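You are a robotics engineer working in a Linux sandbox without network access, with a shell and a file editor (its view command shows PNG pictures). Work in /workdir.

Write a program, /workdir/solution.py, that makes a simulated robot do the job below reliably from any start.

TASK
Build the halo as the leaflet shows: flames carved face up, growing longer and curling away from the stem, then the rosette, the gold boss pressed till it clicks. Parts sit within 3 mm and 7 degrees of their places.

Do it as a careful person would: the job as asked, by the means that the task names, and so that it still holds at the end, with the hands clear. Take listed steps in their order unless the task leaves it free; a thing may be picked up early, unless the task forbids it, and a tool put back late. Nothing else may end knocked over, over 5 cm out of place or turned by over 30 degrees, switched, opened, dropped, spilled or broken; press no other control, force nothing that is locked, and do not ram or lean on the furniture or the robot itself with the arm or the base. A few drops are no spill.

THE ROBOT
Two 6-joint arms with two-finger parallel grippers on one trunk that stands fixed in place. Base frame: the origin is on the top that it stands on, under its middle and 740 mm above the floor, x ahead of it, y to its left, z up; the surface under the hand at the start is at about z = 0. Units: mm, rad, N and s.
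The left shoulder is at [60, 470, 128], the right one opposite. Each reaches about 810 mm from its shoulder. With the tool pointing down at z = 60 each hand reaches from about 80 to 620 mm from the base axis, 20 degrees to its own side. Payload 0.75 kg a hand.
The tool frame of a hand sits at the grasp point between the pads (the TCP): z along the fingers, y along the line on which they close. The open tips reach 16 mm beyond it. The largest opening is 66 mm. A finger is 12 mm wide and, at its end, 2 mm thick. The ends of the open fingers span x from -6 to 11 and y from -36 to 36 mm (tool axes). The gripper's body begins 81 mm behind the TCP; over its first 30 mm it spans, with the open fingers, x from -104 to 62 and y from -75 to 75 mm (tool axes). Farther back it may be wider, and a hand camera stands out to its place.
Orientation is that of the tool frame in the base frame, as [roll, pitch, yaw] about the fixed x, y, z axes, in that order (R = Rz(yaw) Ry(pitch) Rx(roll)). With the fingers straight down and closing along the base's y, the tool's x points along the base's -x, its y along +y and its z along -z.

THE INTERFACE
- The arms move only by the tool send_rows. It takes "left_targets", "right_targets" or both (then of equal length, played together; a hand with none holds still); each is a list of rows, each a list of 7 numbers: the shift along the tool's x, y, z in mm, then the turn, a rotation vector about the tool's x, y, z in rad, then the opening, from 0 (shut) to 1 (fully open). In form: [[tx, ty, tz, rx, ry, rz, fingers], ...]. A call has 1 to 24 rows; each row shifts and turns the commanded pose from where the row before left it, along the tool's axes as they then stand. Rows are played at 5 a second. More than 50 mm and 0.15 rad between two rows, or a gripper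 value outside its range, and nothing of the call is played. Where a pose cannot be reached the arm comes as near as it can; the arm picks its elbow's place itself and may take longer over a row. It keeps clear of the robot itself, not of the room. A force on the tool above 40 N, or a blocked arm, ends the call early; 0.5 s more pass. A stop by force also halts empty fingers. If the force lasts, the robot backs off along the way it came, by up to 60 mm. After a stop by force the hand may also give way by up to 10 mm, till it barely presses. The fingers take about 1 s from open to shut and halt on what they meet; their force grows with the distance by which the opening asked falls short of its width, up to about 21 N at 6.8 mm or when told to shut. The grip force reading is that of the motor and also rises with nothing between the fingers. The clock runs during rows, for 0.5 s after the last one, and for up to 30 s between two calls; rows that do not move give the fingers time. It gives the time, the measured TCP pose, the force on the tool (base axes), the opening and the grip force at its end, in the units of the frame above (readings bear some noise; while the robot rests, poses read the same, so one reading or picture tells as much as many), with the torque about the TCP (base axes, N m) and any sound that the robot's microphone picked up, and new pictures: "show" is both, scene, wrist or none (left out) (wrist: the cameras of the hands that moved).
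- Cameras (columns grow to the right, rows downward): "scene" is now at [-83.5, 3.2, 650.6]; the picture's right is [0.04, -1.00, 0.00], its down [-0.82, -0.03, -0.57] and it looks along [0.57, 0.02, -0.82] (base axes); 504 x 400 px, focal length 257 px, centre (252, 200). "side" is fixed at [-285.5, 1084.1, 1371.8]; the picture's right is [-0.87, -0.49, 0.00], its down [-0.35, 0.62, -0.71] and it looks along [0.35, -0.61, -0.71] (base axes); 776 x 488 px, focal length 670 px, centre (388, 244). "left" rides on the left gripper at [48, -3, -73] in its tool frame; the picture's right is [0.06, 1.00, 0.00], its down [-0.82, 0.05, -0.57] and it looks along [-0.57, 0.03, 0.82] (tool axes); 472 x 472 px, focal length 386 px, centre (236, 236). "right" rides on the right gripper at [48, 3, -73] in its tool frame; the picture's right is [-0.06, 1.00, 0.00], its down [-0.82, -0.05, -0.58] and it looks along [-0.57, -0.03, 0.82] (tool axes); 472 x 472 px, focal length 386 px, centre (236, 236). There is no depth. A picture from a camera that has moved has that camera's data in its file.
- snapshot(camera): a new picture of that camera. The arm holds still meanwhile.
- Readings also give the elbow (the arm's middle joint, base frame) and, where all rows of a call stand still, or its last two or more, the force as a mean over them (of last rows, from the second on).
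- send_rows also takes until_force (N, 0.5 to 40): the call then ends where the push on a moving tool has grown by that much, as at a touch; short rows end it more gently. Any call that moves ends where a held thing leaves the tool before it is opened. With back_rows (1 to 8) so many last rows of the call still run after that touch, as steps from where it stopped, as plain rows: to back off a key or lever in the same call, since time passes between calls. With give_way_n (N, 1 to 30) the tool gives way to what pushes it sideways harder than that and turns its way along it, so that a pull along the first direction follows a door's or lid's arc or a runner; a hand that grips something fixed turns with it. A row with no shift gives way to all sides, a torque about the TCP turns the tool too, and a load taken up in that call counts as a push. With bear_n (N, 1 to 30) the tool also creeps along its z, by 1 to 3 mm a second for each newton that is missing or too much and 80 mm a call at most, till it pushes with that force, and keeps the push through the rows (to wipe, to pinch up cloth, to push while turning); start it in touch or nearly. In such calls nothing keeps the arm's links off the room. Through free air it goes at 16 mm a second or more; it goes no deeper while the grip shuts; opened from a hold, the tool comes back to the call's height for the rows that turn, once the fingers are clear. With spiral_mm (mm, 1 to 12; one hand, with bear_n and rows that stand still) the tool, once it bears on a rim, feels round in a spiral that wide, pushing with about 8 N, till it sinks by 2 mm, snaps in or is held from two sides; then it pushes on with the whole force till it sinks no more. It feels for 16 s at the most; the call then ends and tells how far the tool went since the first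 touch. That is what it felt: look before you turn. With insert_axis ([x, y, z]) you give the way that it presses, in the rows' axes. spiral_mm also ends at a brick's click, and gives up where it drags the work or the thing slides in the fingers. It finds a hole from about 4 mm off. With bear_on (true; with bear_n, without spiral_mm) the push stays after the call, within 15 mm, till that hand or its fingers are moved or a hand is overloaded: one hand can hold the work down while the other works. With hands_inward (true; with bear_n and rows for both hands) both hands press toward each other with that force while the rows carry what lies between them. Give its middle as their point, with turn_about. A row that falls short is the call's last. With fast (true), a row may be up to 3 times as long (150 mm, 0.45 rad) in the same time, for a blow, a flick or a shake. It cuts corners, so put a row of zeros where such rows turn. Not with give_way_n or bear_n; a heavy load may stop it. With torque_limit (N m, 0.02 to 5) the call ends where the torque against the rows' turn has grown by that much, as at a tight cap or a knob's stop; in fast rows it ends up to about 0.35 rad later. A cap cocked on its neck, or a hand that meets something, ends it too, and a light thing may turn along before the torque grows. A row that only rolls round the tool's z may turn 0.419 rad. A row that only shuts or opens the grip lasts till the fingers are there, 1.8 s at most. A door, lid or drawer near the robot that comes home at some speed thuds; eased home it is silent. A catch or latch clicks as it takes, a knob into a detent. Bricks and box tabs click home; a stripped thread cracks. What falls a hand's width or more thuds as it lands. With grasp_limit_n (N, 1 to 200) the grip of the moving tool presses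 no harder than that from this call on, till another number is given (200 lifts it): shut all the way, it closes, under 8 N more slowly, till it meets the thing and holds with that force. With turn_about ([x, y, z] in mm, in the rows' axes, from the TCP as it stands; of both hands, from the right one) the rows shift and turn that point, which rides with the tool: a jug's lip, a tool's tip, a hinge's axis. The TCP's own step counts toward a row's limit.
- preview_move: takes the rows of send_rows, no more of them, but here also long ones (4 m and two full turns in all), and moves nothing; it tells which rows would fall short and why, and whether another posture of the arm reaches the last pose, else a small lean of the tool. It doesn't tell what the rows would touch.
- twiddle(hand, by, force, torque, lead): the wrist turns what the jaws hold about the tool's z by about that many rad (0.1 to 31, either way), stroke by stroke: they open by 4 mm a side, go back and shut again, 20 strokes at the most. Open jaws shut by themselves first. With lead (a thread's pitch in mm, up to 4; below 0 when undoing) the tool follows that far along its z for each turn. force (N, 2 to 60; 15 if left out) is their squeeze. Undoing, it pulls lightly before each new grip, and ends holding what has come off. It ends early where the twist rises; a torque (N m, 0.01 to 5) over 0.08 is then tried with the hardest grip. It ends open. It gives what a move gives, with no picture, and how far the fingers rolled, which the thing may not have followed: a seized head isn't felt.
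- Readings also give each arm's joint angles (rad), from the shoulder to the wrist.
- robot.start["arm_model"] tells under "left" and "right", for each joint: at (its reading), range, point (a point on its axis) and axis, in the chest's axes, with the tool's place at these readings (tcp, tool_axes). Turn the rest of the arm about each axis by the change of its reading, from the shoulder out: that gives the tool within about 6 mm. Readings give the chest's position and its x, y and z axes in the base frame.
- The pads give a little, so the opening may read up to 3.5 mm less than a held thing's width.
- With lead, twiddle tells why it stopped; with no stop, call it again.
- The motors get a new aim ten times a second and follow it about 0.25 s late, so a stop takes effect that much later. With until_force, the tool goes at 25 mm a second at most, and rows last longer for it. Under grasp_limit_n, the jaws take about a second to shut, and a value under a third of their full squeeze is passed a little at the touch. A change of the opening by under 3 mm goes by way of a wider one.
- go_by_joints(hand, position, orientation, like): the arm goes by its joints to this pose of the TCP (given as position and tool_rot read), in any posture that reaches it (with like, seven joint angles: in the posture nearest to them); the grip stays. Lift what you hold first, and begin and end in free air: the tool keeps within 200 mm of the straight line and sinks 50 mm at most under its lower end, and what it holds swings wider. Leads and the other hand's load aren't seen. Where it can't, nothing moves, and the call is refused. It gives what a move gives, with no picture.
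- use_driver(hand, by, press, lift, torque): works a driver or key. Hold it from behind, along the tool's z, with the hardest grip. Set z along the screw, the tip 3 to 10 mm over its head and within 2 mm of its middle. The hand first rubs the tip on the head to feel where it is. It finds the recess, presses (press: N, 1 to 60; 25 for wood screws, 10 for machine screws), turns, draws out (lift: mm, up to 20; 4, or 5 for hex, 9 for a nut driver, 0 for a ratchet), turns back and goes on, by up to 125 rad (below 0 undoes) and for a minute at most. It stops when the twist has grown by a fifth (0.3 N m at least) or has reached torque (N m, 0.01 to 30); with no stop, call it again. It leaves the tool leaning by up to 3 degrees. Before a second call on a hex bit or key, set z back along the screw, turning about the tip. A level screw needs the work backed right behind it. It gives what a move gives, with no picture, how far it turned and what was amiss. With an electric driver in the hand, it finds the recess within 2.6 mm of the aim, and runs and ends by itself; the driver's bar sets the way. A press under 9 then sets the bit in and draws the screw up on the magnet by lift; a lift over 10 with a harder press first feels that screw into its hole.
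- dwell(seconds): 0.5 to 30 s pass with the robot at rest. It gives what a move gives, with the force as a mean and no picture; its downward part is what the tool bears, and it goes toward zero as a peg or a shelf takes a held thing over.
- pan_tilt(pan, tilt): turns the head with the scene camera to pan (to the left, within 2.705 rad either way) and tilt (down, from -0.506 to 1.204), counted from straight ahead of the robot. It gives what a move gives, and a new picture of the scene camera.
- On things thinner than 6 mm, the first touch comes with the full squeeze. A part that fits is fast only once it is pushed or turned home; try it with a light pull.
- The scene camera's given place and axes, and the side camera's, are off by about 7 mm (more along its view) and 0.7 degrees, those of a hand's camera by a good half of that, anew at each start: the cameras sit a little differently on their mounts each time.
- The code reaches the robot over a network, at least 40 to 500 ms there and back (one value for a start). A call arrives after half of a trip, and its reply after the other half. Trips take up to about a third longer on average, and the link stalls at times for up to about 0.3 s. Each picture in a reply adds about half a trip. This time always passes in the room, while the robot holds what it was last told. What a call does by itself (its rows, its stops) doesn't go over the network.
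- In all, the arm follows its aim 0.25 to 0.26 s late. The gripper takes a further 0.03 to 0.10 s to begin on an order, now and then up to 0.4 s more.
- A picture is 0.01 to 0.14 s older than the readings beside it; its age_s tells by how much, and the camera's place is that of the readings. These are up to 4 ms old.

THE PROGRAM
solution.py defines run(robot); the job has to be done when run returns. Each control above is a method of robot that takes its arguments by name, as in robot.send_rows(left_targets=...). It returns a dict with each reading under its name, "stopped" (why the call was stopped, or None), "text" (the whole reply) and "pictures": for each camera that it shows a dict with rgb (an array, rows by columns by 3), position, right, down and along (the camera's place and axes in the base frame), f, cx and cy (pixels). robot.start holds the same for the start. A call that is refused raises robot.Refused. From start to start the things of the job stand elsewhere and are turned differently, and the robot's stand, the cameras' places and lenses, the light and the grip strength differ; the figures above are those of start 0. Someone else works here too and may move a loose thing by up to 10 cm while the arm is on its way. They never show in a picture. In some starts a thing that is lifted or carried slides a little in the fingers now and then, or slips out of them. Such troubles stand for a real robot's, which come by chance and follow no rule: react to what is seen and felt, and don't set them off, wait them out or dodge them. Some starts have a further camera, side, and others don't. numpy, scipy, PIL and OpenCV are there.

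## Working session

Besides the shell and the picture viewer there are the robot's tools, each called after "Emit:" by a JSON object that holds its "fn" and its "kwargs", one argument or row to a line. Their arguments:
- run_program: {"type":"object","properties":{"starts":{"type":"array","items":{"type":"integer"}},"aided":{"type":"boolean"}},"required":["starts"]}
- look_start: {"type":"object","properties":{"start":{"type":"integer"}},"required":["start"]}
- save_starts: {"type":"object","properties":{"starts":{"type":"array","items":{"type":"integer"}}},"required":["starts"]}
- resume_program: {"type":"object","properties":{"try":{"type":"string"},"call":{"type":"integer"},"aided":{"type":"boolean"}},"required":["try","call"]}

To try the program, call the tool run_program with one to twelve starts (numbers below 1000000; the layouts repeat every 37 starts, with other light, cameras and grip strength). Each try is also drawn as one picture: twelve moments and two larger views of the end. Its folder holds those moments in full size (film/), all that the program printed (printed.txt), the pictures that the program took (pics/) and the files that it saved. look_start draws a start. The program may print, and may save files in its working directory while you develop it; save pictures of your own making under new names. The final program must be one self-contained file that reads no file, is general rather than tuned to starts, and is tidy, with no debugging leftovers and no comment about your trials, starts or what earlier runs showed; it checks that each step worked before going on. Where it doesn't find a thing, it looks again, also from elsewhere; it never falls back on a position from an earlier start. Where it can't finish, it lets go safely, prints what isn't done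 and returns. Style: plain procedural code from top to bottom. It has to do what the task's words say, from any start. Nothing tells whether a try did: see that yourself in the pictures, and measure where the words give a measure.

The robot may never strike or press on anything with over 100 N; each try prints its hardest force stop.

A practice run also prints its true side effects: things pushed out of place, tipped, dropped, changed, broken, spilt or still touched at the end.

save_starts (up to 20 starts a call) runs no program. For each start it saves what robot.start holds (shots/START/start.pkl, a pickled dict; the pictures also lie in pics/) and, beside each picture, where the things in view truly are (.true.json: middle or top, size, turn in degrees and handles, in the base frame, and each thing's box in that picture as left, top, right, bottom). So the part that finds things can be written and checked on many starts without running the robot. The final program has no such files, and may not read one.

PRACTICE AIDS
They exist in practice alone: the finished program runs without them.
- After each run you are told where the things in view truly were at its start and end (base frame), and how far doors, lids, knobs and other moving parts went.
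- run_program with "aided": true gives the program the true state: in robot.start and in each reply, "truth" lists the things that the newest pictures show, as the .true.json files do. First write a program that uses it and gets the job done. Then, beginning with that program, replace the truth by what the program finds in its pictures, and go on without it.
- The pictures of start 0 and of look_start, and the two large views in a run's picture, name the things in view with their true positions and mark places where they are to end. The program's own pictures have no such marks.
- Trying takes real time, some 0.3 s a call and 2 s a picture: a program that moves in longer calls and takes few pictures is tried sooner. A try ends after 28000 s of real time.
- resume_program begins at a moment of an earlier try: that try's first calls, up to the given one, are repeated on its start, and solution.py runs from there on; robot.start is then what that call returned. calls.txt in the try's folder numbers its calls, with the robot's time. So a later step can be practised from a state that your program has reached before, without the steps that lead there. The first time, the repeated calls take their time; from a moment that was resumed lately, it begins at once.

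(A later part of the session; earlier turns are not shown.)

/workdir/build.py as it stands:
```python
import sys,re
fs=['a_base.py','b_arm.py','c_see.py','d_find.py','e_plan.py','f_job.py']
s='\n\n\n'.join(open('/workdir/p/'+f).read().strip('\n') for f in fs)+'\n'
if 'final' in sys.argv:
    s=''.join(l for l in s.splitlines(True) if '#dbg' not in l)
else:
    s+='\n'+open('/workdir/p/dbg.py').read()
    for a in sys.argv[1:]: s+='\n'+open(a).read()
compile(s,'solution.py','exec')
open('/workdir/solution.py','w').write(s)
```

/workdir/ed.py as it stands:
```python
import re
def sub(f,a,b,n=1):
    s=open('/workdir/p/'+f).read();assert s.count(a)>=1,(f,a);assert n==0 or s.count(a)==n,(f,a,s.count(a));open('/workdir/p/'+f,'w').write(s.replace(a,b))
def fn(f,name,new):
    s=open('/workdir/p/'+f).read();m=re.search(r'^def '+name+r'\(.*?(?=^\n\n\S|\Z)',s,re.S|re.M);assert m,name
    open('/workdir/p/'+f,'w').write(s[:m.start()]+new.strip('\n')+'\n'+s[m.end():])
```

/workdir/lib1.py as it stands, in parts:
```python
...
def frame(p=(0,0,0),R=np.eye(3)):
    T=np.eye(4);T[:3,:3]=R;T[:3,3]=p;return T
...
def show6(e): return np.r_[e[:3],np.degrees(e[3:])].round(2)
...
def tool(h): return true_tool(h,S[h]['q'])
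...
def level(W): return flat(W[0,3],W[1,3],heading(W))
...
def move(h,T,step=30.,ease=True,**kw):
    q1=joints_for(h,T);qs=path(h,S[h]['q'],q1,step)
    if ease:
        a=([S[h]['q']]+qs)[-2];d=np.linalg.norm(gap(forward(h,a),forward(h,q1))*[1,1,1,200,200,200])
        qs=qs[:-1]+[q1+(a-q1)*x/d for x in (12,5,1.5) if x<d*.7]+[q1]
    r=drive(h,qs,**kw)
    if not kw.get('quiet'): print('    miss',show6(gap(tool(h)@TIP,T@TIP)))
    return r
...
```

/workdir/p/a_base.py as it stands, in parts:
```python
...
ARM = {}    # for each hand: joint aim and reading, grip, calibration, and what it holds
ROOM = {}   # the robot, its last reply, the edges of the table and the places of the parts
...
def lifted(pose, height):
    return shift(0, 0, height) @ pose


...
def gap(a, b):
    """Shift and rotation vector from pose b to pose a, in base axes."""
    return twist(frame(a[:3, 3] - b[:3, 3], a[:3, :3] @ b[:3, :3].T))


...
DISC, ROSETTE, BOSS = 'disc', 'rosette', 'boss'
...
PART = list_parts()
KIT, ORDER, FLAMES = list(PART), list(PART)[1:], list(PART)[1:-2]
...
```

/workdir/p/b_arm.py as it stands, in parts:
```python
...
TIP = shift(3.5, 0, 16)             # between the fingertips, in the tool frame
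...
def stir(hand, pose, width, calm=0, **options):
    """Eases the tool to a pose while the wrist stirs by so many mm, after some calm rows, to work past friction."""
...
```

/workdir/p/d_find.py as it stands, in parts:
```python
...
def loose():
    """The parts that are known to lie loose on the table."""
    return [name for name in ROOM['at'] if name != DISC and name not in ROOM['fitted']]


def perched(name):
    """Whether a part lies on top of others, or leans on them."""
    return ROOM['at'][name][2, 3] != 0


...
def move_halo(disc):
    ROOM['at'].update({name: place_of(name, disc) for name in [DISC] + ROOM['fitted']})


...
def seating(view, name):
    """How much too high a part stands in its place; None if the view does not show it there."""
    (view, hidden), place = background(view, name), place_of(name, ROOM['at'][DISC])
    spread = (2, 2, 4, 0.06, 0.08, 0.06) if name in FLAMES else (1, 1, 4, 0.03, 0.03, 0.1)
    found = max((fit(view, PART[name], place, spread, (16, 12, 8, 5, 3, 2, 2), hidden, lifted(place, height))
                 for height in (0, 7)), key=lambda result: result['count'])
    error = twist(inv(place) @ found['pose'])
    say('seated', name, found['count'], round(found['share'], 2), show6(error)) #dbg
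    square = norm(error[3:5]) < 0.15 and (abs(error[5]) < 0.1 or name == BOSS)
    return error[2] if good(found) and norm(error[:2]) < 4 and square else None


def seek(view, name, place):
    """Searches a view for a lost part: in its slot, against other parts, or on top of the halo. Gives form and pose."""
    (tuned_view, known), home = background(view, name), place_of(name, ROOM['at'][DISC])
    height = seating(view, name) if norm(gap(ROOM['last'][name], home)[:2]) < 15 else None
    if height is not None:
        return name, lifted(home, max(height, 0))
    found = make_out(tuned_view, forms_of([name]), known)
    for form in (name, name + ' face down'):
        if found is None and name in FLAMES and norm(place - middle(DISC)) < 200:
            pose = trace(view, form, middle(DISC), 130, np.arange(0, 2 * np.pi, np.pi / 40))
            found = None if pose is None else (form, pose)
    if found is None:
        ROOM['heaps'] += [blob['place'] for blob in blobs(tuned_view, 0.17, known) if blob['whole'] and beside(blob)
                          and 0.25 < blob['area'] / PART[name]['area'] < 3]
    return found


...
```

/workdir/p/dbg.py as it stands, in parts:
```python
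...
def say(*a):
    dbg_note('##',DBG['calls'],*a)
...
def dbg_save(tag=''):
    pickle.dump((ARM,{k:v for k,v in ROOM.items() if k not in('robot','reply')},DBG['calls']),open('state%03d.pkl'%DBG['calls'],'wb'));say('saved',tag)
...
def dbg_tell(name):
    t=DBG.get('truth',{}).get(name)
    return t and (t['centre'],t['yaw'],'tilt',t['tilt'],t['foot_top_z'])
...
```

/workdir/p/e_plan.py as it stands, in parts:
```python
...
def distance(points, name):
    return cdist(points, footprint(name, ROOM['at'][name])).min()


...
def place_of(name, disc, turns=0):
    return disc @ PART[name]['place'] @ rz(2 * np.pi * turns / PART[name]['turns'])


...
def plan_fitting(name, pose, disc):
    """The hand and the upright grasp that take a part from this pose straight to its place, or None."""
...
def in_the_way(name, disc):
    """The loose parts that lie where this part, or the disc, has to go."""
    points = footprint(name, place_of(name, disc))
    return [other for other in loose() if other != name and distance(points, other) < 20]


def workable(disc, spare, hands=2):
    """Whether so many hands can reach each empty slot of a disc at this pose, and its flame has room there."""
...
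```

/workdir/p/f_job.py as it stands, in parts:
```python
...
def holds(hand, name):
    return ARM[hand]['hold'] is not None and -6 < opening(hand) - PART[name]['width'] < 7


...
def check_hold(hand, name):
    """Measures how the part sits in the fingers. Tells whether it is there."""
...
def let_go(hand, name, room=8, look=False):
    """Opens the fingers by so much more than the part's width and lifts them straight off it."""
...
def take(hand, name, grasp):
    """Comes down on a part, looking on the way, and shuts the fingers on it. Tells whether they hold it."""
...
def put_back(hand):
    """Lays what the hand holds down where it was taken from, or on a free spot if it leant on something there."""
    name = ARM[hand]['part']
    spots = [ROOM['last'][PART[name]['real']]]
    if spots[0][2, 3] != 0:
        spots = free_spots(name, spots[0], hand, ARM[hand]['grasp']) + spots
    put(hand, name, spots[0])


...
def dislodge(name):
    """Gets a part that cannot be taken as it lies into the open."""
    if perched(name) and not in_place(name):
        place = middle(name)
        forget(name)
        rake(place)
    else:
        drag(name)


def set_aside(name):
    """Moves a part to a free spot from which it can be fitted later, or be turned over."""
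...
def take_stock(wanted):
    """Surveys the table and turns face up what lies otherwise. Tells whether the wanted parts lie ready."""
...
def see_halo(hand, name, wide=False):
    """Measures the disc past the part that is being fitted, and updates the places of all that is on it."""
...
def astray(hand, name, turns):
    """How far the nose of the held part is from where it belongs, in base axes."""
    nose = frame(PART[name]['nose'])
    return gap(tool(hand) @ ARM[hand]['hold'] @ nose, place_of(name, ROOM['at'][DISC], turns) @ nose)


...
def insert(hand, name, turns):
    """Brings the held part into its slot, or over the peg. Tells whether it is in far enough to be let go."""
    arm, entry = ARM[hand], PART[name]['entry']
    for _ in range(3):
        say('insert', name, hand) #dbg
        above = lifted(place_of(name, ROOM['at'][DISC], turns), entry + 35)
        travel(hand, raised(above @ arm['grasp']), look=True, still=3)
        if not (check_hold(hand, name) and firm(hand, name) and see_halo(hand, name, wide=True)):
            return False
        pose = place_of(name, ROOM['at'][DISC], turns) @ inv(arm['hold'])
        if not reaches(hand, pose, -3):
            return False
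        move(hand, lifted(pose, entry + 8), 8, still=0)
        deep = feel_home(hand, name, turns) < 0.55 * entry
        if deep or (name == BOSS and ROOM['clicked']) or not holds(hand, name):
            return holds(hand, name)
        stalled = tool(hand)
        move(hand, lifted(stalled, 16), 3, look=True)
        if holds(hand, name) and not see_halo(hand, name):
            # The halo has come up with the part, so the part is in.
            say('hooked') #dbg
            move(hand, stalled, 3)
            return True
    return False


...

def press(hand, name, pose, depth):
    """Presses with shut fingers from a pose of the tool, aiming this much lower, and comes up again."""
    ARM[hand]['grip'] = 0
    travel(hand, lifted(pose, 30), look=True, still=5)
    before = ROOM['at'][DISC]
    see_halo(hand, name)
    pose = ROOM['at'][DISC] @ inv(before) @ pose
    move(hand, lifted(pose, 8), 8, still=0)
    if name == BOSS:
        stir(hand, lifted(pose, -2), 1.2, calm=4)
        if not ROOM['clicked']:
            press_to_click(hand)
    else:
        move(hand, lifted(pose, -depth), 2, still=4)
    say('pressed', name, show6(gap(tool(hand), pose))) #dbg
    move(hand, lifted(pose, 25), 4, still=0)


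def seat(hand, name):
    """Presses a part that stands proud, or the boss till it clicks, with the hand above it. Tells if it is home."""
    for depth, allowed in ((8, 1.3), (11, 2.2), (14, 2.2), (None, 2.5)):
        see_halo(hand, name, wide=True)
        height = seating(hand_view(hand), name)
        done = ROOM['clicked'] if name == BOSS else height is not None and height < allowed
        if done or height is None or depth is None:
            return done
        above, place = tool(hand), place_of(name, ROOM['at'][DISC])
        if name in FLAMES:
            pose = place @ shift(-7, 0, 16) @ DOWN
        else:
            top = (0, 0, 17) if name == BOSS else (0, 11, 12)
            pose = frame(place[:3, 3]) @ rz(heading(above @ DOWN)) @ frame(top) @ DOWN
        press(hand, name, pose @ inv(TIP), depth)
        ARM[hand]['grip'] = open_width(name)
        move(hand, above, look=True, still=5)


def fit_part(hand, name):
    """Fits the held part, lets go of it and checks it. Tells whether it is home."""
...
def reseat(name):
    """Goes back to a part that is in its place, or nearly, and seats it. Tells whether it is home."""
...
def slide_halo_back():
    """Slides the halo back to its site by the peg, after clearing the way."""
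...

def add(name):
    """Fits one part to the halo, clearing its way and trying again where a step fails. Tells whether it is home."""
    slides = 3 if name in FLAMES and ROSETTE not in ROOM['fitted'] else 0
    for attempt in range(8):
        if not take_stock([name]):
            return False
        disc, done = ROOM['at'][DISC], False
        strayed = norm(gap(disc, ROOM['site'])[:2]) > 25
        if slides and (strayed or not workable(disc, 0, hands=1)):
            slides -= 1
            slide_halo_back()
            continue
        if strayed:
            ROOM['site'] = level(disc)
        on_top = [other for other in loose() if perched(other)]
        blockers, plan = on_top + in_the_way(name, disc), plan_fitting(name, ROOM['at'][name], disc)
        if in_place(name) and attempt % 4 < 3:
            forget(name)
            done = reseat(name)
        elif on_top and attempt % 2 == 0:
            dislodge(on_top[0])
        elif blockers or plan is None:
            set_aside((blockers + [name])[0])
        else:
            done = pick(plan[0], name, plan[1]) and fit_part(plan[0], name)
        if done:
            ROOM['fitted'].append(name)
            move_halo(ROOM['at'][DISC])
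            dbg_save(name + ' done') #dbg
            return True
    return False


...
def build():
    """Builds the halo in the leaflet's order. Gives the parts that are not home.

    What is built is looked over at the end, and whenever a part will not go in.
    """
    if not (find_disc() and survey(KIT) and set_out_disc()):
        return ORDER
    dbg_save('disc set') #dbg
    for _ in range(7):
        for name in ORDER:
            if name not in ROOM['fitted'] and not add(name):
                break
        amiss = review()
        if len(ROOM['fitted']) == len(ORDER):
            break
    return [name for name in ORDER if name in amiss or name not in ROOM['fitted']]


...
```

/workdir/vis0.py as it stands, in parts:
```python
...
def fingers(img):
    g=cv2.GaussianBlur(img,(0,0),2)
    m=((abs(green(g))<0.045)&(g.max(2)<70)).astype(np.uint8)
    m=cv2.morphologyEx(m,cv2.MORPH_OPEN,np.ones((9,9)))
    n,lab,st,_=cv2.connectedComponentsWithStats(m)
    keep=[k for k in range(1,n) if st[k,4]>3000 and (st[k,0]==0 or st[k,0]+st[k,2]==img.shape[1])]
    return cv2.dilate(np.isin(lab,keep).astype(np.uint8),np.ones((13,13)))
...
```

```bash
cd /workdir && cp -r p p_old47 && cat > /tmp/e48.py <<'EOF'
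from ed import *
fn('d_find.py','in_place','''
def in_place(name, pose, within=4):
    """Whether a part at this pose is in or just above its place on the disc."""
    return name in ORDER and norm(gap(pose, place_of(name, ROOM['at'][DISC]))[:2]) < within
''')
sub('d_find.py','''    square = norm(error[3:5]) < 0.15 and (abs(error[5]) < 0.1 or name == BOSS)
''','''    pitch = error[4] * (0.3 if name in FLAMES else 1)       # a flame may hang in its slot with its tip down
    square = np.hypot(error[3], pitch) < 0.15 and (abs(error[5]) < 0.1 or name == BOSS)
''')
sub('d_find.py',"""    height = seating(view, name) if norm(gap(ROOM['last'][name], home)[:2]) < 15 else None
""","""    height = seating(view, name) if in_place(name, ROOM['last'][name], 60) else None
""")
sub('e_plan.py','''    return [other for other in loose() if other != name and distance(points, other) < 20]
''','''    return [other for other in loose()
            if other != name and distance(points, other) < 20 and not in_place(other, ROOM['at'][other])]
''')
fn('f_job.py','pick','''
def hooked(hand, name):
    """Lifts the held part a little. If the halo comes up with it, lets it down again and tells so."""
    low = tool(hand)
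    move(hand, lifted(low, 16), 3, look=True)
    if not holds(hand, name) or see_halo(hand, name):
        return False
    say('hooked') #dbg
    move(hand, low, 3)
    return True


def pick(hand, name, grasp):
    """Takes a part and lifts it, unless it is fast in the halo. Tells whether it was measured in the fingers."""
    if not take(hand, name, grasp):
        return False
    if in_place(name, tool(hand) @ ARM[hand]['hold'], 20) and see_halo(hand, name, wide=True) and hooked(hand, name):
        let_go(hand, name, 3.5)
        return False
    move(hand, lifted(tool(hand), 35), 10, look=True)
    if check_hold(hand, name):
        return True
    put_back(hand)
    ROOM['at'].pop(name, None)
    return False
''')
sub('f_job.py',"""    if perched(name) and not in_place(name):""","""    if perched(name) and not in_place(name, ROOM['at'][name]):""")
sub('f_job.py','''        stalled = tool(hand)
        move(hand, lifted(stalled, 16), 3, look=True)
        if holds(hand, name) and not see_halo(hand, name):
            # The halo has come up with the part, so the part is in.
            say('hooked') #dbg
            move(hand, stalled, 3)
            return True
''','''        if hooked(hand, name):
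            return True
''')
sub('f_job.py','''def press(hand, name, pose, depth):
    """Presses with shut fingers from a pose of the tool, aiming this much lower, and comes up again."""''',
'''def press(hand, name, pose, height, depth):
    """Presses with shut fingers from this height above a pose of the tool to this depth below it, and comes up."""''')
sub('f_job.py','''    move(hand, lifted(pose, 8), 8, still=0)
    if name == BOSS:''','''    move(hand, lifted(pose, max(8, height + 4)), 8, still=0)
    if name == BOSS:''')
sub('f_job.py','press(hand, name, pose @ inv(TIP), depth)','press(hand, name, pose @ inv(TIP), height, depth)')
fn('f_job.py','add','''
def add(name):
    """Fits one part to the halo, clearing its way and trying again where a step fails. Tells whether it is home."""
    slides = 3 if name in FLAMES and ROSETTE not in ROOM['fitted'] else 0
    for attempt in range(8):
        if not take_stock([name]):
            return False
        if in_place(name, ROOM['at'][name], 20) and reseat(name):
            return True
        disc = ROOM['at'][DISC]
        strayed, usable = norm(gap(disc, ROOM['site'])[:2]) > 25, workable(disc, 0, hands=1)
        if slides and (strayed or not usable):
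            slides -= 1
            slide_halo_back()
            continue
        if strayed and usable:
            ROOM['site'] = level(disc)
        on_top = [other for other in loose() if perched(other)]
        blockers, plan = on_top + in_the_way(name, disc), plan_fitting(name, ROOM['at'][name], disc)
        if on_top and attempt % 2 == 0:
            dislodge(on_top[0])
        elif blockers or plan is None:
            set_aside((blockers + [name])[0])
        elif pick(plan[0], name, plan[1]) and fit_part(plan[0], name):
            return True
    return False
''')
sub('f_job.py','''        for name in ORDER:
            if name not in ROOM['fitted'] and not add(name):
                break
''','''        for name in [name for name in ORDER if name not in ROOM['fitted']]:
            if not add(name):
                break
            ROOM['fitted'].append(name)
            move_halo(ROOM['at'][DISC])
            dbg_save(name + ' done') #dbg
''')
EOF
PYTHONPATH=$PYTHONPATH:/workdir python3 /tmp/e48.py && grep -n "in_place" p/*.py && python3 build.py && cat eS.py eH.py eT.py eP.py | cut -c1-220
```

```text
p/d_find.py:22:def in_place(name, pose, within=4):
p/d_find.py:255:    height = seating(view, name) if in_place(name, ROOM['last'][name], 60) else None
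p/e_plan.py:95:            if other != name and distance(points, other) < 20 and not in_place(other, ROOM['at'][other])]
p/f_job.py:109:    if in_place(name, tool(hand) @ ARM[hand]['hold'], 20) and see_halo(hand, name, wide=True) and hooked(hand, name):
p/f_job.py:205:    if perched(name) and not in_place(name, ROOM['at'][name]):
p/f_job.py:513:        if in_place(name, ROOM['at'][name], 20) and reseat(name):
# stress test: every part is let go once on its way to the halo
_send,_insert,_add=send,insert,add
RNG=np.random.default_rng(int.from_bytes(os.urandom(3),'big'))
DROPPED=set()
def send(hand, aims, still=2, look=False, **o):
    arm=ARM[hand]
    if not (DBG.get('drop') and arm['hold'] is not None and len(aims)>5): return _send(hand,aims,still,look,**o)
    DBG['drop']=False;name=arm['part']
    near=[k for k,q in enumerate(aims[:-4]) if norm(forward(hand,q)[:2,3]-ROOM['site'][:2,3])<125] or [len(aims)-5]
    k=max(RNG.choice(near)-1,0)
    poses=[forward(hand,q) for q in [arm['aim'],*aims]]
    steps=[twist(inv(a)@b).tolist() for a,b in zip(poses,poses[1:])]+[[0.]*6]*2
    rows=[s+[0. if i<k else (PART[name]['width']+3)/66] for i,s in enumerate(steps)]+[[0.]*7]*4
    arm['aim']=aims[-1]
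    while rows:
        r=ROOM['robot'].send_rows(**{hand+'_targets':rows[:24]},show='none');rows=rows[24:];note(hand,r);dbg_call(hand,r,not r['stopped'])
        if r['stopped']: arm['aim']=arm['q'];_send(hand,[],5);break
    say('DROP',name,forward(hand,aims[k])[:3,3]);DBG['tell']=name
    return False
_head_view=head_view
def head_view():
    v=_head_view()
    if DBG.get('tell'):
        n=DBG.pop('tell');t=dbg_tell(n);say('LANDED',n,t,'r=%.0f'%norm(np.array(t[0][:2])-ROOM['site'][:2,3]));dbg_save('landed')
    return v
def insert(hand,name,turns):
    if name not in DROPPED: DROPPED.add(name);DBG['drop']=True
    return _insert(hand,name,turns)
def add(name):
    ok=_add(name);say('RESULT',name,ok,dbg_tell(name))
    if not ok:
        DBG['fails']=DBG.get('fails',0)+1
        ROOM['last'].pop(name,None)
    return ok or DBG['fails']<2

_put=put
def put(hand,name,spot):
    if name==DISC and name not in DROPPED: DROPPED.add(name);DBG['drop']=True
    return _put(hand,name,spot)
# stress test: the halo is slid to an awkward place after some flames
_add=add
RNG=np.random.default_rng(int.from_bytes(os.urandom(3),'big'))
def add(name):
    if name in ('crown flame','left short flame') and take_stock([name]):
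        disc=ROOM['at'][DISC]
        for k in range(200):
            a=RNG.uniform(0,6.28);T=shift(100*np.cos(a),100*np.sin(a),0)@disc@rz(RNG.uniform(-.5,.5))
            if all(clearance(apply(place_of(n,T),PART[n]['footprint']))>0 for n in [DISC]+ROOM['fitted']):
                plan=plan_move(DISC,[T])
                if plan is not None:
                    hand,grasp,_=plan;say('SHOVE',show6(twist(T)))
                    if take(hand,DISC,grasp):
                        move(hand,T@inv(level(tool(hand)@ARM[hand]['hold']))@tool(hand),5);let_go(hand,DISC)
                    move_halo(disc);break
        else: say('NO SHOVE')
    return _add(name)
# tumble test: parts are let go from a tilted hand, then found and turned up again
RNG=np.random.default_rng(int.from_bytes(os.urandom(3),'big'))
def build():
    if not (find_disc() and survey(KIT)): return ORDER
    ROOM['site']=level(ROOM['at'][DISC]);dbg_save('start')
    names=[BOSS,BOSS,ROSETTE,'crown flame']+list(RNG.permutation(FLAMES[1:]))[:1]
    for name in [str(n) for n in RNG.permutation(names)]+[BOSS]:
        if missing([name]) or name not in ROOM['at']: continue
        real=PART[name];fake=dict(real,pitch=.75,tipping=RNG.choice([1.57,2]) if name==BOSS else 2)
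        if name in FLAMES and RNG.random()<.5: fake=dict(real,lies='on edge',tipping=1.45,pitch=0)
        plan=None
        for attempt in range(2):
            if name not in ROOM['at']: break
            PART[name]=fake;plan=plan_tipping(name)
            if plan: break
            PART[name]=dict(real,pitch=fake['pitch']);FL=list(FLAMES);FLAMES[:]=[];pl=plan_move(name,[s for h in nearest_hands(middle(name)) for s in free_spots(name,ROOM['at'][name],h,working_grasps(name)[0])]);FLAMES[:
            if pl and pick(pl[0],name,pl[1]): put(pl[0],name,pl[2])
            survey([name])
        if plan is None: PART[name]=real;say('NOPLAN',name);continue
        hand,grasp,spot=plan;release,fall=tipped(name,grasp);PART[name]=real
        if not take(hand,name,grasp): say('NOTAKE',name);survey([name]);continue
        travel(hand,lifted(spot@release,70),still=0);move(hand,lifted(spot@release,RNG.choice([0,0,25])),10)
        ARM[hand]['hold']=None;set_grip(hand,66);move(hand,lifted(tool(hand),80),still=0)
        head_view();say('LANDED',name,dbg_tell(name));dbg_save('landed')
        ok=take_stock([name]);head_view();say('RESULT',name,ok,dbg_tell(name))
        if not ok:
            ROOM['last'].pop(name,None)
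            for f in forms_of([name]): ROOM['at'].pop(f,None)
    return []
def run(robot):
    begin(robot)
    rng=np.random.default_rng(1);out=[]
    ROOM['foot']=(np.array([-900,900.]),np.array([700,700.]));ROOM['right wall']=-900;ROOM['back wall']=900
    for hand in SIDE: park(hand)
    hand='left';renew_aim(hand);here=forward(hand,ARM[hand]['aim'])
    while len(out)<1100:
        r,b=rng.uniform(105,215),rng.uniform(-1.9,-0.1)
        p=[60+r*np.cos(b),470+r*np.sin(b),rng.choice([3,14,35,62,90])]
        a,s=rng.uniform(0,6.283),rng.choice([0,0.2,0.4,0.6])
        pose=frame(p,turn([s*np.cos(a),s*np.sin(a),0]))@rz(b+rng.uniform(-2.9,2.9))@DOWN@inv(TIP)
        q=inverse(hand,pose);l=leeway(hand,q)
        if not -3<l<35: continue
        far=lifted(frame(np.r_[np.cos(b),np.sin(b),0]*(300-r))@pose,100-p[2]);qf=inverse(hand,far)
        if leeway(hand,qf)<8: continue
        q0=ARM[hand]['aim'];way=[forward(hand,q0+(qf-q0)*k/6) for k in range(7)]+[forward(hand,qf+(q-qf)*k/4) for k in range(1,5)]
        rows=[twist(inv(u)@v).tolist()+[0.85] for u,v in zip(way,way[1:])]
        try: t=robot.preview_move(left_targets=rows)['text']
        except robot.Refused as e: t='REFUSED '+str(e)
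        out.append((q,l,t))
    pickle.dump(out,open('prev.pkl','wb'))
```

```bash
cd /workdir && cat > /tmp/e49.py <<'EOF'
from ed import *
sub('f_job.py','''or on a free spot if it leant on something there."""''','''or on a free spot if it touched something there."""''')
sub('f_job.py','''    if spots[0][2, 3] != 0:
''','''    if spots[0][2, 3] != 0 or in_place(name, spots[0], 20):
''')
EOF
PYTHONPATH=$PYTHONPATH:/workdir python3 /tmp/e49.py
cat > eU.py <<'EOF'
# stress test: parts are let go early over their slots; some seatings are denied
RNG=np.random.default_rng(int.from_bytes(os.urandom(3),'big'))
_feel,_seat,_add=feel_home,seat,add
PICKED=[str(n) for n in RNG.permutation(FLAMES)]
EARLY=set(PICKED[:5]+[ROSETTE]*int(RNG.random()<.5)+[BOSS]*int(RNG.random()<.5));DENY={n:2 for n in PICKED[5:7]}
def feel_home(hand,name,turns):
    if name not in EARLY: return _feel(hand,name,turns)
    EARLY.discard(name);entry=PART[name]['entry']
    for k in range(2):
        check_hold(hand,name);see_halo(hand,name)
        off=astray(hand,name,turns)
        e=np.r_[RNG.normal(0,RNG.choice([0.2,1.5]),2),entry+(2 if k==0 else -1)]
        stir(hand,frame(e-off[:3])@tool(hand),1.6,look=True)
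    say('EARLY',name,show6(astray(hand,name,turns)))
    return 0
def seat(hand,name):
    ok=_seat(hand,name)
    if ok and DENY.get(name,0)>0:
        DENY[name]-=1;say('DENIED',name);return False
    return ok
def add(name):
    ok=_add(name);say('RESULT',name,ok,dbg_tell(name));return ok
EOF
python3 build.py eU.py && cat res.sh
```

```text
#!/bin/bash
# verdicts of a batch: res.sh 031
for d in runs/$1_start*; do
python3 - $d <<'P'
import sys,re
d=sys.argv[1];L=open(d+'/log.txt').read().split('\n')
T=[l for l in L if ' TRUE ' in l and 'MOVED' not in l]
E=[[float(x) for x in re.search(r'\[(.*?)\]',l).group(1).replace('|','').split()] for l in T]
w=max([((e[0]**2+e[1]**2+e[2]**2)**.5,l.split('TRUE ')[1].split(' [')[0]) for e,l in zip(E,T)],default=(0,''))
a=max([abs(e[5]) for e,l in zip(E,T) if 'boss' not in l],default=0)
c=lambda k:sum(k in l for l in L)
t=[l for l in L if re.match(r'\d+ [lr] t',l)][-1].split()[2]
print(d[5:],len(T),'%.1fmm %s %.1fdeg'%(w[0],w[1],a),t,'| pick',c(' pick '),'ins',c(' insert '),'nudge',c(' nudge '),'sweep',c(' sweep '),'press',c(' pressed '),'route',c('ROUTE'),'stop',c('STOP ')-c('STOP? '),'thud',c('thud'),'pop',c('pop'),[l.split('MOVED')[1] for l in L if 'MOVED' in l],open(d+'/printed.txt').read().strip()[-60:])
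P
done
```

Emit:
{"fn": "run_program", "kwargs": {
  "starts": [268,5,14,23],
  "aided": true
}}

```text
start 268: the program ran to its end; ended at 2332 s after 718 calls; force stops 1, the hardest at 43 N; side effects: none; picture: runs/048_start268/film.png
truly, at the start (base frame, mm): halo disc middle [185.0, -23.0, 19.0], turned 82.0 degrees; crown flame middle [137.0, -314.0, 8.0], turned 121.0 degrees; left long flame middle [117.0, 306.0, 8.0], turned 116.0 degrees; right long flame middle [390.0, -32.0, 8.0], turned 1.0 degrees; left medium flame middle [431.0, 74.0, 8.0], turned 28.0 degrees; right medium flame middle [277.0, 149.0, 8.0], turned -126.0 degrees; left short flame middle [467.0, -418.0, 8.0], turned 67.0 degrees; right short flame middle [129.0, 186.0, 8.0], turned -44.0 degrees; left tiny flame middle [421.0, 332.0, 8.0], turned -51.0 degrees; right tiny flame middle [327.0, -240.0, 8.0], turned 94.0 degrees; lotus rosette middle [409.0, -250.0, 7.0], turned 86.0 degrees; gold boss middle [343.0, 81.0, 9.0], turned 86.0 degrees; halo leaflet middle [595.0, -21.0, 133.0], turned -90.0 degrees
truly, at the end (base frame, mm): halo disc middle [226.0, -24.0, 19.0], turned 36.0 degrees; crown flame middle [154.0, 76.0, 8.0], turned 126.0 degrees; left long flame middle [125.0, 29.0, 8.0], turned 162.0 degrees; right long flame middle [207.0, 88.0, 8.0], turned 90.0 degrees; left medium flame middle [129.0, -28.0, 8.0], turned -162.0 degrees; right medium flame middle [260.0, 67.0, 8.0], turned 54.0 degrees; left short flame middle [163.0, -67.0, 8.0], turned -126.0 degrees; right short flame middle [287.0, 23.0, 8.0], turned 18.0 degrees; left tiny flame middle [210.0, -78.0, 8.0], turned -90.0 degrees; right tiny flame middle [282.0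, -25.0, 8.0], turned -18.0 degrees; lotus rosette middle [211.0, -3.0, 23.0], turned 36.0 degrees; gold boss middle [211.0, -3.0, 38.0], turned 62.0 degrees; bud finial middle [240.0, 450.0, 21.0], turned -90.0 degrees; lantern roof middle [365.0, 545.0, 32.0], turned -90.0 degrees; battery candle middle [240.0, 650.0, 31.0], turned -90.0 degrees; lantern base middle [335.0, 790.0, 20.0], turned -90.0 degrees
The left short flame has slipped out of the fingers.
The right short flame has slipped out of the fingers.
The halo is built and the boss has clicked.

start 5: the program ran to its end; ended at 2475 s after 805 calls; force stops 0; side effects: none; picture: runs/048_start5/film.png
truly, at the start (base frame, mm): halo disc middle [319.0, -10.0, 19.0], turned -90.0 degrees; crown flame middle [443.0, -141.0, 8.0], turned -166.0 degrees; left long flame middle [389.0, 144.0, 8.0], turned -36.0 degrees; right long flame middle [263.0, -394.0, 8.0], turned 9.0 degrees; left medium flame middle [467.0, 277.0, 8.0], turned 147.0 degrees; right medium flame middle [336.0, -132.0, 8.0], turned -78.0 degrees; left short flame middle [408.0, -227.0, 8.0], turned -90.0 degrees; right short flame middle [256.0, 113.0, 8.0], turned 105.0 degrees; left tiny flame middle [344.0, 350.0, 8.0], turned -119.0 degrees; right tiny flame middle [160.0, -104.0, 8.0], turned 22.0 degrees; lotus rosette middle [328.0, -233.0, 7.0], turned -62.0 degrees; lantern roof middle [365.0, 545.0, 32.0], turned -90.0 degrees; bud finial middle [240.0, 450.0, 21.0], turned -90.0 degrees; battery candle middle [240.0, 650.0, 31.0], turned -90.0 degrees; lantern base middle [335.0, 790.0, 20.0], turned -90.0 degrees; lantern leaflet middle [618.0, 790.0, 133.0], turned -90.0 degrees
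truly, at the end (base frame, mm): halo disc middle [221.0, -3.0, 19.0], turned 71.0 degrees; crown flame middle [104.0, 39.0, 8.0], turned 160.0 degrees; left long flame middle [108.0, -16.0, 8.0], turned -165.0 degrees; right long flame middle [142.0, 79.0, 8.0], turned 124.0 degrees; left medium flame middle [143.0, -61.0, 8.0], turned -128.0 degrees; right medium flame middle [197.0, 91.0, 8.0], turned 89.0 degrees; left short flame middle [193.0, -74.0, 8.0], turned -92.0 degrees; right short flame middle [244.0, 70.0, 8.0], turned 53.0 degrees; left tiny flame middle [238.0, -56.0, 8.0], turned -55.0 degrees; right tiny flame middle [268.0, 28.0, 8.0], turned 18.0 degrees; lotus rosette middle [196.0, 6.0, 23.0], turned -108.0 degrees; gold boss middle [197.0, 6.0, 38.0], turned 149.0 degrees; bud finial middle [240.0, 450.0, 21.0], turned -90.0 degrees; lantern roof middle [365.0, 545.0, 32.0], turned -90.0 degrees; battery candle middle [240.0, 650.0, 31.0], turned -90.0 degrees; lantern base middle [335.0, 790.0, 20.0], turned -90.0 degrees
The halo is built and the boss has clicked.

start 14: the program ran to its end; ended at 1561 s after 529 calls; force stops 0; side effects: none; picture: runs/048_start14/film.png
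truly, at the start (base frame, mm): halo disc middle [215.0, 74.0, 19.0], turned -71.0 degrees; crown flame middle [183.0, -369.0, 8.0], turned -154.0 degrees; left long flame middle [397.0, 105.0, 8.0], turned -131.0 degrees; right long flame middle [536.0, -310.0, 8.0], turned -168.0 degrees; left medium flame middle [328.0, 267.0, 8.0], turned 82.0 degrees; right medium flame middle [425.0, -13.0, 8.0], turned -110.0 degrees; left short flame middle [346.0, -274.0, 8.0], turned 18.0 degrees; right short flame middle [462.0, 384.0, 8.0], turned 51.0 degrees; left tiny flame middle [267.0, 357.0, 8.0], turned 110.0 degrees; right tiny flame middle [290.0, -183.0, 8.0], turned 106.0 degrees; lotus rosette middle [418.0, -168.0, 7.0], turned -43.0 degrees; gold boss middle [410.0, 196.0, 9.0], turned -35.0 degrees; halo leaflet middle [619.0, -10.0, 133.0], turned -90.0 degrees
truly, at the end (base frame, mm): halo disc middle [179.0, 1.0, 19.0], turned -76.0 degrees; crown flame middle [299.0, 32.0, 8.0], turned 14.0 degrees; left long flame middle [265.0, 76.0, 8.0], turned 50.0 degrees; right long flame middle [290.0, -22.0, 8.0], turned -22.0 degrees; left medium flame middle [211.0, 93.0, 8.0], turned 86.0 degrees; right medium flame middle [251.0, -63.0, 8.0], turned -58.0 degrees; left short flame middle [162.0, 76.0, 8.0], turned 122.0 degrees; right short flame middle [200.0, -72.0, 8.0], turned -94.0 degrees; left tiny flame middle [135.0, 36.0, 8.0], turned 158.0 degrees; right tiny flame middle [157.0, -51.0, 8.0], turned -129.0 degrees; lotus rosette middle [204.0, 8.0, 23.0], turned 13.0 degrees; gold boss middle [204.0, 8.0, 38.0], turned -62.0 degrees; bud finial middle [240.0, 450.0, 21.0], turned -90.0 degrees; lantern roof middle [365.0, 545.0, 32.0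], turned -90.0 degrees; battery candle middle [240.0, 650.0, 31.0], turned -90.0 degrees; lantern base middle [335.0, 790.0, 20.0], turned -90.0 degrees
The left medium flame has slipped out of the fingers.
The right tiny flame did not go in and is laid down again.
The halo is built and the boss has clicked.

start 23: the program ran to its end; ended at 2527 s after 725 calls; force stops 0; side effects: none; picture: runs/048_start23/film.png
truly, at the start (base frame, mm): halo disc middle [390.0, -55.0, 19.0], turned 9.0 degrees; crown flame middle [174.0, -81.0, 8.0], turned -158.0 degrees; left long flame middle [184.0, 96.0, 8.0], turned 0.0 degrees; right long flame middle [184.0, -3.0, 8.0], turned -4.0 degrees; left medium flame middle [295.0, 170.0, 8.0], turned -1.0 degrees; right medium flame middle [288.0, 88.0, 8.0], turned 13.0 degrees; left short flame middle [328.0, -350.0, 8.0], turned -119.0 degrees; right short flame middle [433.0, 277.0, 8.0], turned -49.0 degrees; left tiny flame middle [372.0, 383.0, 8.0], turned -91.0 degrees; right tiny flame middle [270.0, -159.0, 8.0], turned 98.0 degrees; lotus rosette middle [517.0, -371.0, 7.0], turned -33.0 degrees; gold boss middle [164.0, 263.0, 9.0], turned -78.0 degrees; halo leaflet middle [619.0, -10.0, 133.0], turned -90.0 degrees
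truly, at the end (base frame, mm): halo disc middle [226.0, 20.0, 19.0], turned 110.0 degrees; crown flame middle [109.0, -23.0, 8.0], turned -159.0 degrees; left long flame middle [147.0, -63.0, 8.0], turned -123.0 degrees; right long flame middle [112.0, 33.0, 8.0], turned 164.0 degrees; left medium flame middle [203.0, -74.0, 8.0], turned -87.0 degrees; right medium flame middle [147.0, 78.0, 8.0], turned 128.0 degrees; left short flame middle [250.0, -52.0, 8.0], turned -51.0 degrees; right short flame middle [197.0, 92.0, 8.0], turned 92.0 degrees; left tiny flame middle [273.0, -10.0, 8.0], turned -16.0 degrees; right tiny flame middle [242.0, 74.0, 8.0], turned 56.0 degrees; lotus rosette middle [201.0, 12.0, 23.0], turned 65.0 degrees; gold boss middle [201.0, 11.0, 38.0], turned -94.0 degrees; bud finial middle [240.0, 450.0, 21.0], turned -90.0 degrees; lantern roof middle [365.0, 545.0, 32.0], turned -90.0 degrees; battery candle middle [240.0, 650.0, 31.0], turned -90.0 degrees; lantern base middle [335.0, 790.0, 20.0], turned -90.0 degrees
The right long flame has slipped out of the fingers.
The halo is built and the boss has clicked.
```

```bash
cd /workdir; bash res.sh 048; for s in 268 5; do echo == $s; grep -E "EARLY|DENIED|RESULT|hooked|nudge|seated|STOP [A-Za-z]| pick |rake|slide halo|halo moved" runs/048_start$s/log.txt | cut -c1-120 | sed 's/ flame//' ; done | awk '{ if ($3=="seated") {printf "   s%s/%s z%s;", $(NF-8), $(NF-7), $(NF-4)} else if ($3=="RESULT") {print "\n" $2,$3,$4,$5,$6} else {printf "\n%s", substr($0,4,60)} }' | grep -v '^$' | head -190
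```

```text
048_start14 11 2.0mm right long flame 1.0deg t1561 | pick 21 ins 13 nudge 3 sweep 2 press 8 route 0 stop 0 thud 0 pop 0 [] laid down again.
The halo is built and the boss has clicked.
048_start23 11 1.0mm rosette 1.0deg t2526 | pick 25 ins 15 nudge 2 sweep 97 press 7 route 0 stop 0 thud 0 pop 0 []  of the fingers.
The halo is built and the boss has clicked.
048_start268 11 1.3mm crown flame 0.0deg t2332 | pick 29 ins 19 nudge 2 sweep 7 press 6 route 0 stop 2 thud 0 pop 0 []  of the fingers.
The halo is built and the boss has clicked.
048_start5 11 1.2mm left long flame 2.0deg t2475 | pick 34 ins 15 nudge 8 sweep 71 press 3 route 0 stop 0 thud 0 pop 0 [] The halo is built and the boss has clicked.
268
38 pick disc right [-0.0 -3.5 36.0 | -0.0 -0.0 -90.0]
69 pick crown right [21.9 -2.2 21.7 | 7.9 22.9 -1.6]
81 pick crown right [16.0 0.0 18.5 | 0.0 0.0 0.0]   s169/0.97 z3.3;   s164/0.95 z-0.3;
103 DENIED crown   s174/0.98 z-0.8;   s163/0.95 z-0.4;
109 DENIED crown
109 pick crown left [16.0 0.0 18.5 | 0.0 0.0 0.0]
114 hooked   s168/0.97 z-1.6;   s164/0.95 z-0.9;
124 RESULT crown True ([147.0,
127 pick left long left [9.0 -1.2 18.5 | 0.0 0.0 180.0]
139 pick left long left [16.0 -1.2 18.5 | 0.0 0.0 0.0]
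150 EARLY left long [-0.7 -2.4 17.6 | -2.2 -2.5 -0.2]   s127/0.68 z6.2;   s160/0.94 z9.3;   s121/0.63 z9.9;
161 rake [119.2  36.6  20. ]   s33/0.21 z0.0;   s39/0.21 z6.9;
179 pick left long left [19.1 -1.2 18.5 | 0.0 11.5 0.0]
196 pick left long left [16.0 -1.2 18.5 | 0.0 0.0 0.0]   s180/0.98 z0.1;
216 RESULT left long True
219 pick right long right [16.0 1.2 18.5 | 0.0 0.0 0.0]
230 EARLY right long [-0.9 3.7 19.4 | 0.4 0.7 -0.8]   s133/0.65 z9.4;   s123/0.69 z16.8;   s124/0.66 z10.0;
238 pick right long left [16.0 1.2 18.5 | 0.0 0.0 0.0]   s123/0.64 z15.0;   s130/0.67 z11.0;
245 rake [199.7  96.1  20. ]   s48/0.2 z6.8;
258 pick right long left [16.0 1.2 18.5 | 0.0 0.0 0.0]   s188/0.98 z0.5;
286 RESULT right long True
288 pick left medium left [16.0 -1.2 18.5 | 0.0 0.0 0.0]   s149/1.0 z0.3;
309 RESULT left medium True
312 pick right medium left [16.0 1.2 18.5 | 0.0 0.0 0.0]
324 EARLY right medium [1.4 -0.8 17.5 | -1.6 -0.2 -0.3]   s157/0.92 z15.5;   s110/0.7 z9.0;   s119/0.73 z9.9;
 l t1108 [243.6  34.   31.4] F [0.6, 0.0, -0.4] op 0.4   STO   s107/0.63 z9.3;   s115/0.76 z11.9;   s114/0.68 z8.4;   s92/0.5 z8.0;
352 pick right medium left [16.0 3.4 22.3 | -8.0 0.0 0.0]   s93/0.52 z9.9;
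357 rake [257.6  61.8  20. ]   s33/0.22 z2.8;   s205/0.94 z0.9;
370 pick right medium left [22.0 1.2 17.9 | 0.0 22.9 0.0]
382 pick right medium left [16.0 1.2 18.5 | 0.0 0.0 0.0]   s140/1.0 z0.9;
403 RESULT right medium True
405 pick left short right [16.0 -1.2 18.5 | 0.0 0.0 0.0]
 r t1335 [217.2 -82.2  62.3] F [-0.2, 0.6, -0.5] op 25.9   S
418 nudge left short
427 rake [246.  -83.1  20. ]
437 pick left short right [16.0 -1.2 18.5 | 0.0 0.0 0.0]
447 EARLY left short [-1.7 -2.0 14.9 | 1.3 -0.1 0.4]   s100/0.59 z9.3;   s120/0.83 z5.7;   s81/0.55 z6.2;
456 rake [154.8 -68.   20. ]   s20/0.19 z-2.3;   s41/0.21 z1.0;
469 pick left short right [16.0 -1.2 18.5 | 0.0 0.0 0.0]   s127/0.97 z-0.1;
495 RESULT left short True
498 pick right short left [16.0 1.2 18.5 | 0.0 0.0 0.0]
 l t1634 [176.4 116.2  54.7] F [2.6, -9.6, -2.4] op 0.0 P  S
511 pick right short left [16.0 1.2 18.5 | 0.0 0.0 0.0]
521 EARLY right short [0.2 2.0 13.7 | 1.4 -0.0 1.1]   s68/0.58 z7.9;   s61/0.55 z7.2;   s66/0.67 z0.3;   s106/0.73 z3.2;
531 pick right short on edge 12 left [6.5 7.0 42.0 | 0.0 0.0   s59/0.59 z0.7;   s100/0.71 z4.9;
541 rake [271.7  26.4  20. ]
553 pick right short left [16.0 1.2 18.5 | 0.0 0.0 0.0]   s124/0.95 z0.5;
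573 RESULT right short True
575 pick left tiny left [13.8 -1.2 18.5 | 0.0 0.0 0.0]   s112/0.97 z3.6;   s108/0.97 z-0.2;
599 RESULT left tiny True
601 pick right tiny right [13.8 1.2 18.5 | 0.0 0.0 0.0]   s96/0.97 z0.1;
624 DENIED right tiny   s76/0.93 z-1.2;   s111/0.99 z0.5;
629 DENIED right tiny
629 nudge right tiny   s93/0.76 z-2.4;   s116/0.98 z1.1;
642 RESULT right tiny True
644 pick rosette right [3.2 -1.3 18.5 | 0.0 0.0 -22.5]
654 EARLY rosette [0.5 3.1 24.0 | 1.2 -0.1 -1.4]   s166/0.92 z-0.3;   s208/0.73 z-0.5;   s183/0.93 z-0.2;
661 pick rosette right [1.3 -3.2 18.5 | 0.0 0.0 -67.5]
674 pick rosette right [3.2 1.3 18.5 | 0.0 0.0 22.5]   s187/0.96 z-0.5;
693 RESULT rosette True ([213.0,
695 pick boss left [1.8 -3.0 19.5 | 0.0 0.0 -60.0]
706 EARLY boss [-0.1 -0.9 6.2 | -1.0 -1.1 2.1]   s172/1.0 z2.1;
715 RESULT boss True ([211.0,
   s62/1.0 z-1.5;   s132/0.9 z-3.3;   s67/1.0 z-0.3;   s99/0.94 z0.2;   s131/0.89 z1.2;   s28/0.9 z-0.1;   s65/0.96 z-1.4;   s114/0.95 z-0.3;   s114/0.93 z-0.6;   s125/0.83 z-0.9;
5
38 pick right tiny right [13.8 1.2 18.5 | 0.0 0.0 0.0]
49 pick disc right [1.8 3.0 36.0 | 0.0 0.0 60.0]
82 pick crown right [16.0 0.0 18.5 | 0.0 0.0 0.0]   s169/0.99 z-0.9;
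106 RESULT crown True ([106.0,
109 pick left long left [16.0 -1.2 18.5 | 0.0 0.0 0.0]
120 EARLY left long [2.5 -0.0 18.5 | -0.5 -1.1 0.0]   s188/0.99 z15.4;   s151/0.99 z14.8;   s188/0.99 z15.4;
131 pick left long right [16.0 1.0 22.3 | -8.0 0.0 0.0]
148 pick left long right [16.0 -1.2 18.5 | 0.0 0.0 0.0]   s191/1.0 z0.3;
170 RESULT left long True
173 pick right long right [16.0 1.2 18.5 | 0.0 0.0 0.0]
184 EARLY right long [1.6 2.5 18.0 | 0.2 -1.1 -0.5]   s131/0.64 z10.2;   s131/0.86 z13.8;   s126/0.64 z10.8;
192 pick right long left [16.0 1.2 18.5 | 0.0 0.0 0.0]   s132/0.88 z13.2;   s125/0.64 z10.4;
200 nudge right long   s130/0.84 z12.6;   s124/0.64 z9.5;
215 pick right long left [16.0 1.2 18.5 | 0.0 0.0 0.0]   s131/0.86 z12.6;   s123/0.64 z9.7;
223 rake [147.3  77.3  20. ]   s87/0.39 z5.2;
236 pick right long left [22.0 1.2 17.9 | 0.0 22.9 0.0]
249 pick right long left [16.0 1.2 18.5 | 0.0 0.0 0.0]   s177/0.94 z0.7;
275 RESULT right long True
278 pick left medium left [12.2 -1.2 19.9 | 18.0 -0.0 179.1]
291 pick left medium left [16.0 -1.2 18.5 | 0.0 0.0 0.0]   s135/0.93 z1.2;
308 DENIED left medium   s124/0.94 z0.8;   s139/0.96 z0.9;
314 DENIED left medium
314 nudge left medium
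325 halo moved [-7.2 -12.9 0.4 | 0.0 0.0 0.0]   s117/0.91 z1.8;   s137/0.92 z1.4;   s143/0.96 z1.4;
335 RESULT left medium True
338 pick right medium right [16.0 1.2 18.5 | 0.0 0.0 0.0]   s139/0.97 z3.0;   s132/0.97 z0.9;
363 RESULT right medium True
365 pick left short right [16.0 -1.2 18.5 | 0.0 0.0 0.0]
375 EARLY left short [-1.3 3.2 17.5 | 1.4 -1.0 -0.7]   s84/0.55 z8.0;   s114/0.96 z13.1;   s84/0.58 z8.3;
383 pick left short right [16.0 -1.2 18.5 | 0.0 0.0 0.0]   s125/0.98 z13.2;   s83/0.57 z8.4;
390 nudge left short   s91/0.9 z11.2;   s145/0.95 z11.6;
405 pick left short right [24.3 1.0 20.6 | -7.8 34.3 2.4]
410 hooked   s96/0.92 z10.2;   s104/0.67 z11.7;   s153/0.99 z-0.3;
424 RESULT left short True
426 pick right short left [9.0 1.2 18.5 | 0.0 0.0 180.0]
438 pick right short left [16.0 1.2 18.5 | 0.0 0.0 0.0]
448 EARLY right short [1.4 0.3 17.3 | 0.1 -1.4 0.1]   s155/0.97 z-0.0;
450 RESULT right short True
452 pick left tiny left [13.8 -1.2 18.5 | 0.0 0.0 0.0]
463 EARLY left tiny [0.5 -1.4 20.0 | 1.1 -2.0 0.4]   s77/0.61 z4.8;   s85/0.64 z5.6;   s68/0.6 z4.6;
471 pick left tiny right [13.8 -1.2 18.5 | 0.0 0.0 0.0]   s86/0.66 z7.4;   s81/0.78 z-0.4;   s67/0.59 z4.5;
479 nudge left tiny   s2/0.02 z-0.6;   s2/0.02 z2.4;   s0/0 z0.0;   s0/0 z0.0;   s0/0 z0.0;   s0/0 z0.0;   s2/0.03 z-2.8;   s0/0 z0.0;   s0/0 z0.0;   s7/0.47 z0.1;   s1/0.01 z-0.3;   s0/0 z0.0;   s33/0.66 z-8.0;   s28/0.27 z-2.9;
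517 pick left tiny right [19.7 -3.4 21.7 | 7.9 22.9 -1.6]   s80/0.7 z-1.8;
522 pick left tiny on edge 5 right [-3.4 7.0 36.0 | 0.0 0.0    s58/0.56 z-1.1;
527 pick left tiny on edge 0 right [8.8 7.0 37.1 | 0.0 0.0 0   s41/0.39 z0.1;
532 pick left tiny on edge 0 right [8.8 7.0 37.1 | 0.0 0.0 0   s50/0.55 z-2.8;
537 pick left tiny on edge 0 right [8.8 7.0 37.1 | 0.0 0.0 0
 r t1683 [230.6 -64.7  20.7] F [-1.5, -1.9, -0.7] op 0.2   S
546 nudge left tiny
558 pick left tiny right [13.8 -1.2 18.5 | 0.0 0.0 0.0]   s117/0.98 z0.5;
576 RESULT left tiny True
578 pick right tiny right [13.8 1.2 18.5 | 0.0 0.0 0.0]   s104/0.97 z0.0;
597 DENIED right tiny   s77/0.88 z-1.3;   s99/0.97 z0.5;
602 DENIED right tiny
602 nudge right tiny   s74/0.61 z2.4;   s103/0.98 z0.8;
615 RESULT right tiny True
617 pick rosette right [3.2 1.3 18.5 | 0.0 0.0 22.5]
627 EARLY rosette [-2.2 3.0 24.4 | 0.4 -0.4 0.6]   s33/0.17 z2.6;   s65/0.42 z-0.8;   s58/0.37 z5.3;   s0/0 z0.0;   s0/0 z0.0;   s0/0 z0.0;   s0/0 z0.0;   s0/0 z0.0;   s0/0 z0.0;   s0/0 z0.0;   s68/0.27 z6.6;   s0/0.0 z0.0;   s0/0 z0.0;   s187/0.68 z18.4;   s73/0.41 z7.6;
651 pick rosette left [-1.3 -3.2 18.5 | -0.0 -0.0 -112.5]   s70/0.47 z-0.8;   s57/0.36 z4.1;   s0/0 z0.0;   s0/0 z0.0;   s0/0 z0.0;   s0/0 z0.0;   s0/0 z0.0;   s0/0 z0.0;   s0/0 z0.0;   s69/0.26 z2.6;   s0/0 z0.0;   s0/0 z0.0;   s187/0.68 z16.9;   s72/0.44 z6.0;
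674 nudge rosette   s64/0.44 z-3.0;   s64/0.41 z-6.6;   s0/0 z0.0;   s0/0 z0.0;   s0/0 z0.0;   s0/0 z0.0;   s0/0 z0.0;   s0/0 z0.0;   s0/0 z0.0;   s64/0.24 z-0.6;   s0/0 z0.0;   s0/0 z0.0;   s197/0.71 z13.9;   s74/0.4 z3.5;
702 pick rosette left [-1.3 3.2 18.5 | 0.0 0.0 112.5]   s67/0.44 z-4.4;   s55/0.37 z0.7;   s0/0 z0.0;   s0/0 z0.0;   s0/0 z0.0;   s0/0 z0.0;   s0/0 z0.0;   s0/0 z0.0;   s0/0 z0.0;   s75/0.28 z-0.3;   s0/0 z0.0;   s0/0 z0.0;   s195/0.7 z16.8;   s71/0.38 z4.3;
725 nudge rosette   s145/0.9 z-0.6;   s172/0.92 z-0.6;
741 pick rosette left [-1.3 -3.2 18.5 | -0.0 -0.0 -112.5]
754 pick rosette left [3.2 -1.3 18.5 | 0.0 0.0 -22.5]   s164/0.9 z-0.3;
776 RESULT rosette True ([196.0,
778 pick boss left [1.8 -3.0 19.5 | 0.0 0.0 -60.0]   s142/0.92 z-0.8;
799 RESULT boss True ([197.0,
   s180/0.91 z-1.1;   s48/1.0 z0.7;   s74/1.0 z1.6;   s38/1.0 z0.4;   s83/1.0 z1.8;   s141/0.97 z0.9;   s120/0.85 z-0.1;   s110/0.98 z1.1;   s0/0 z0.0;   s118/0.77 z-0.3;   s85/0.96 z-1.2;
```

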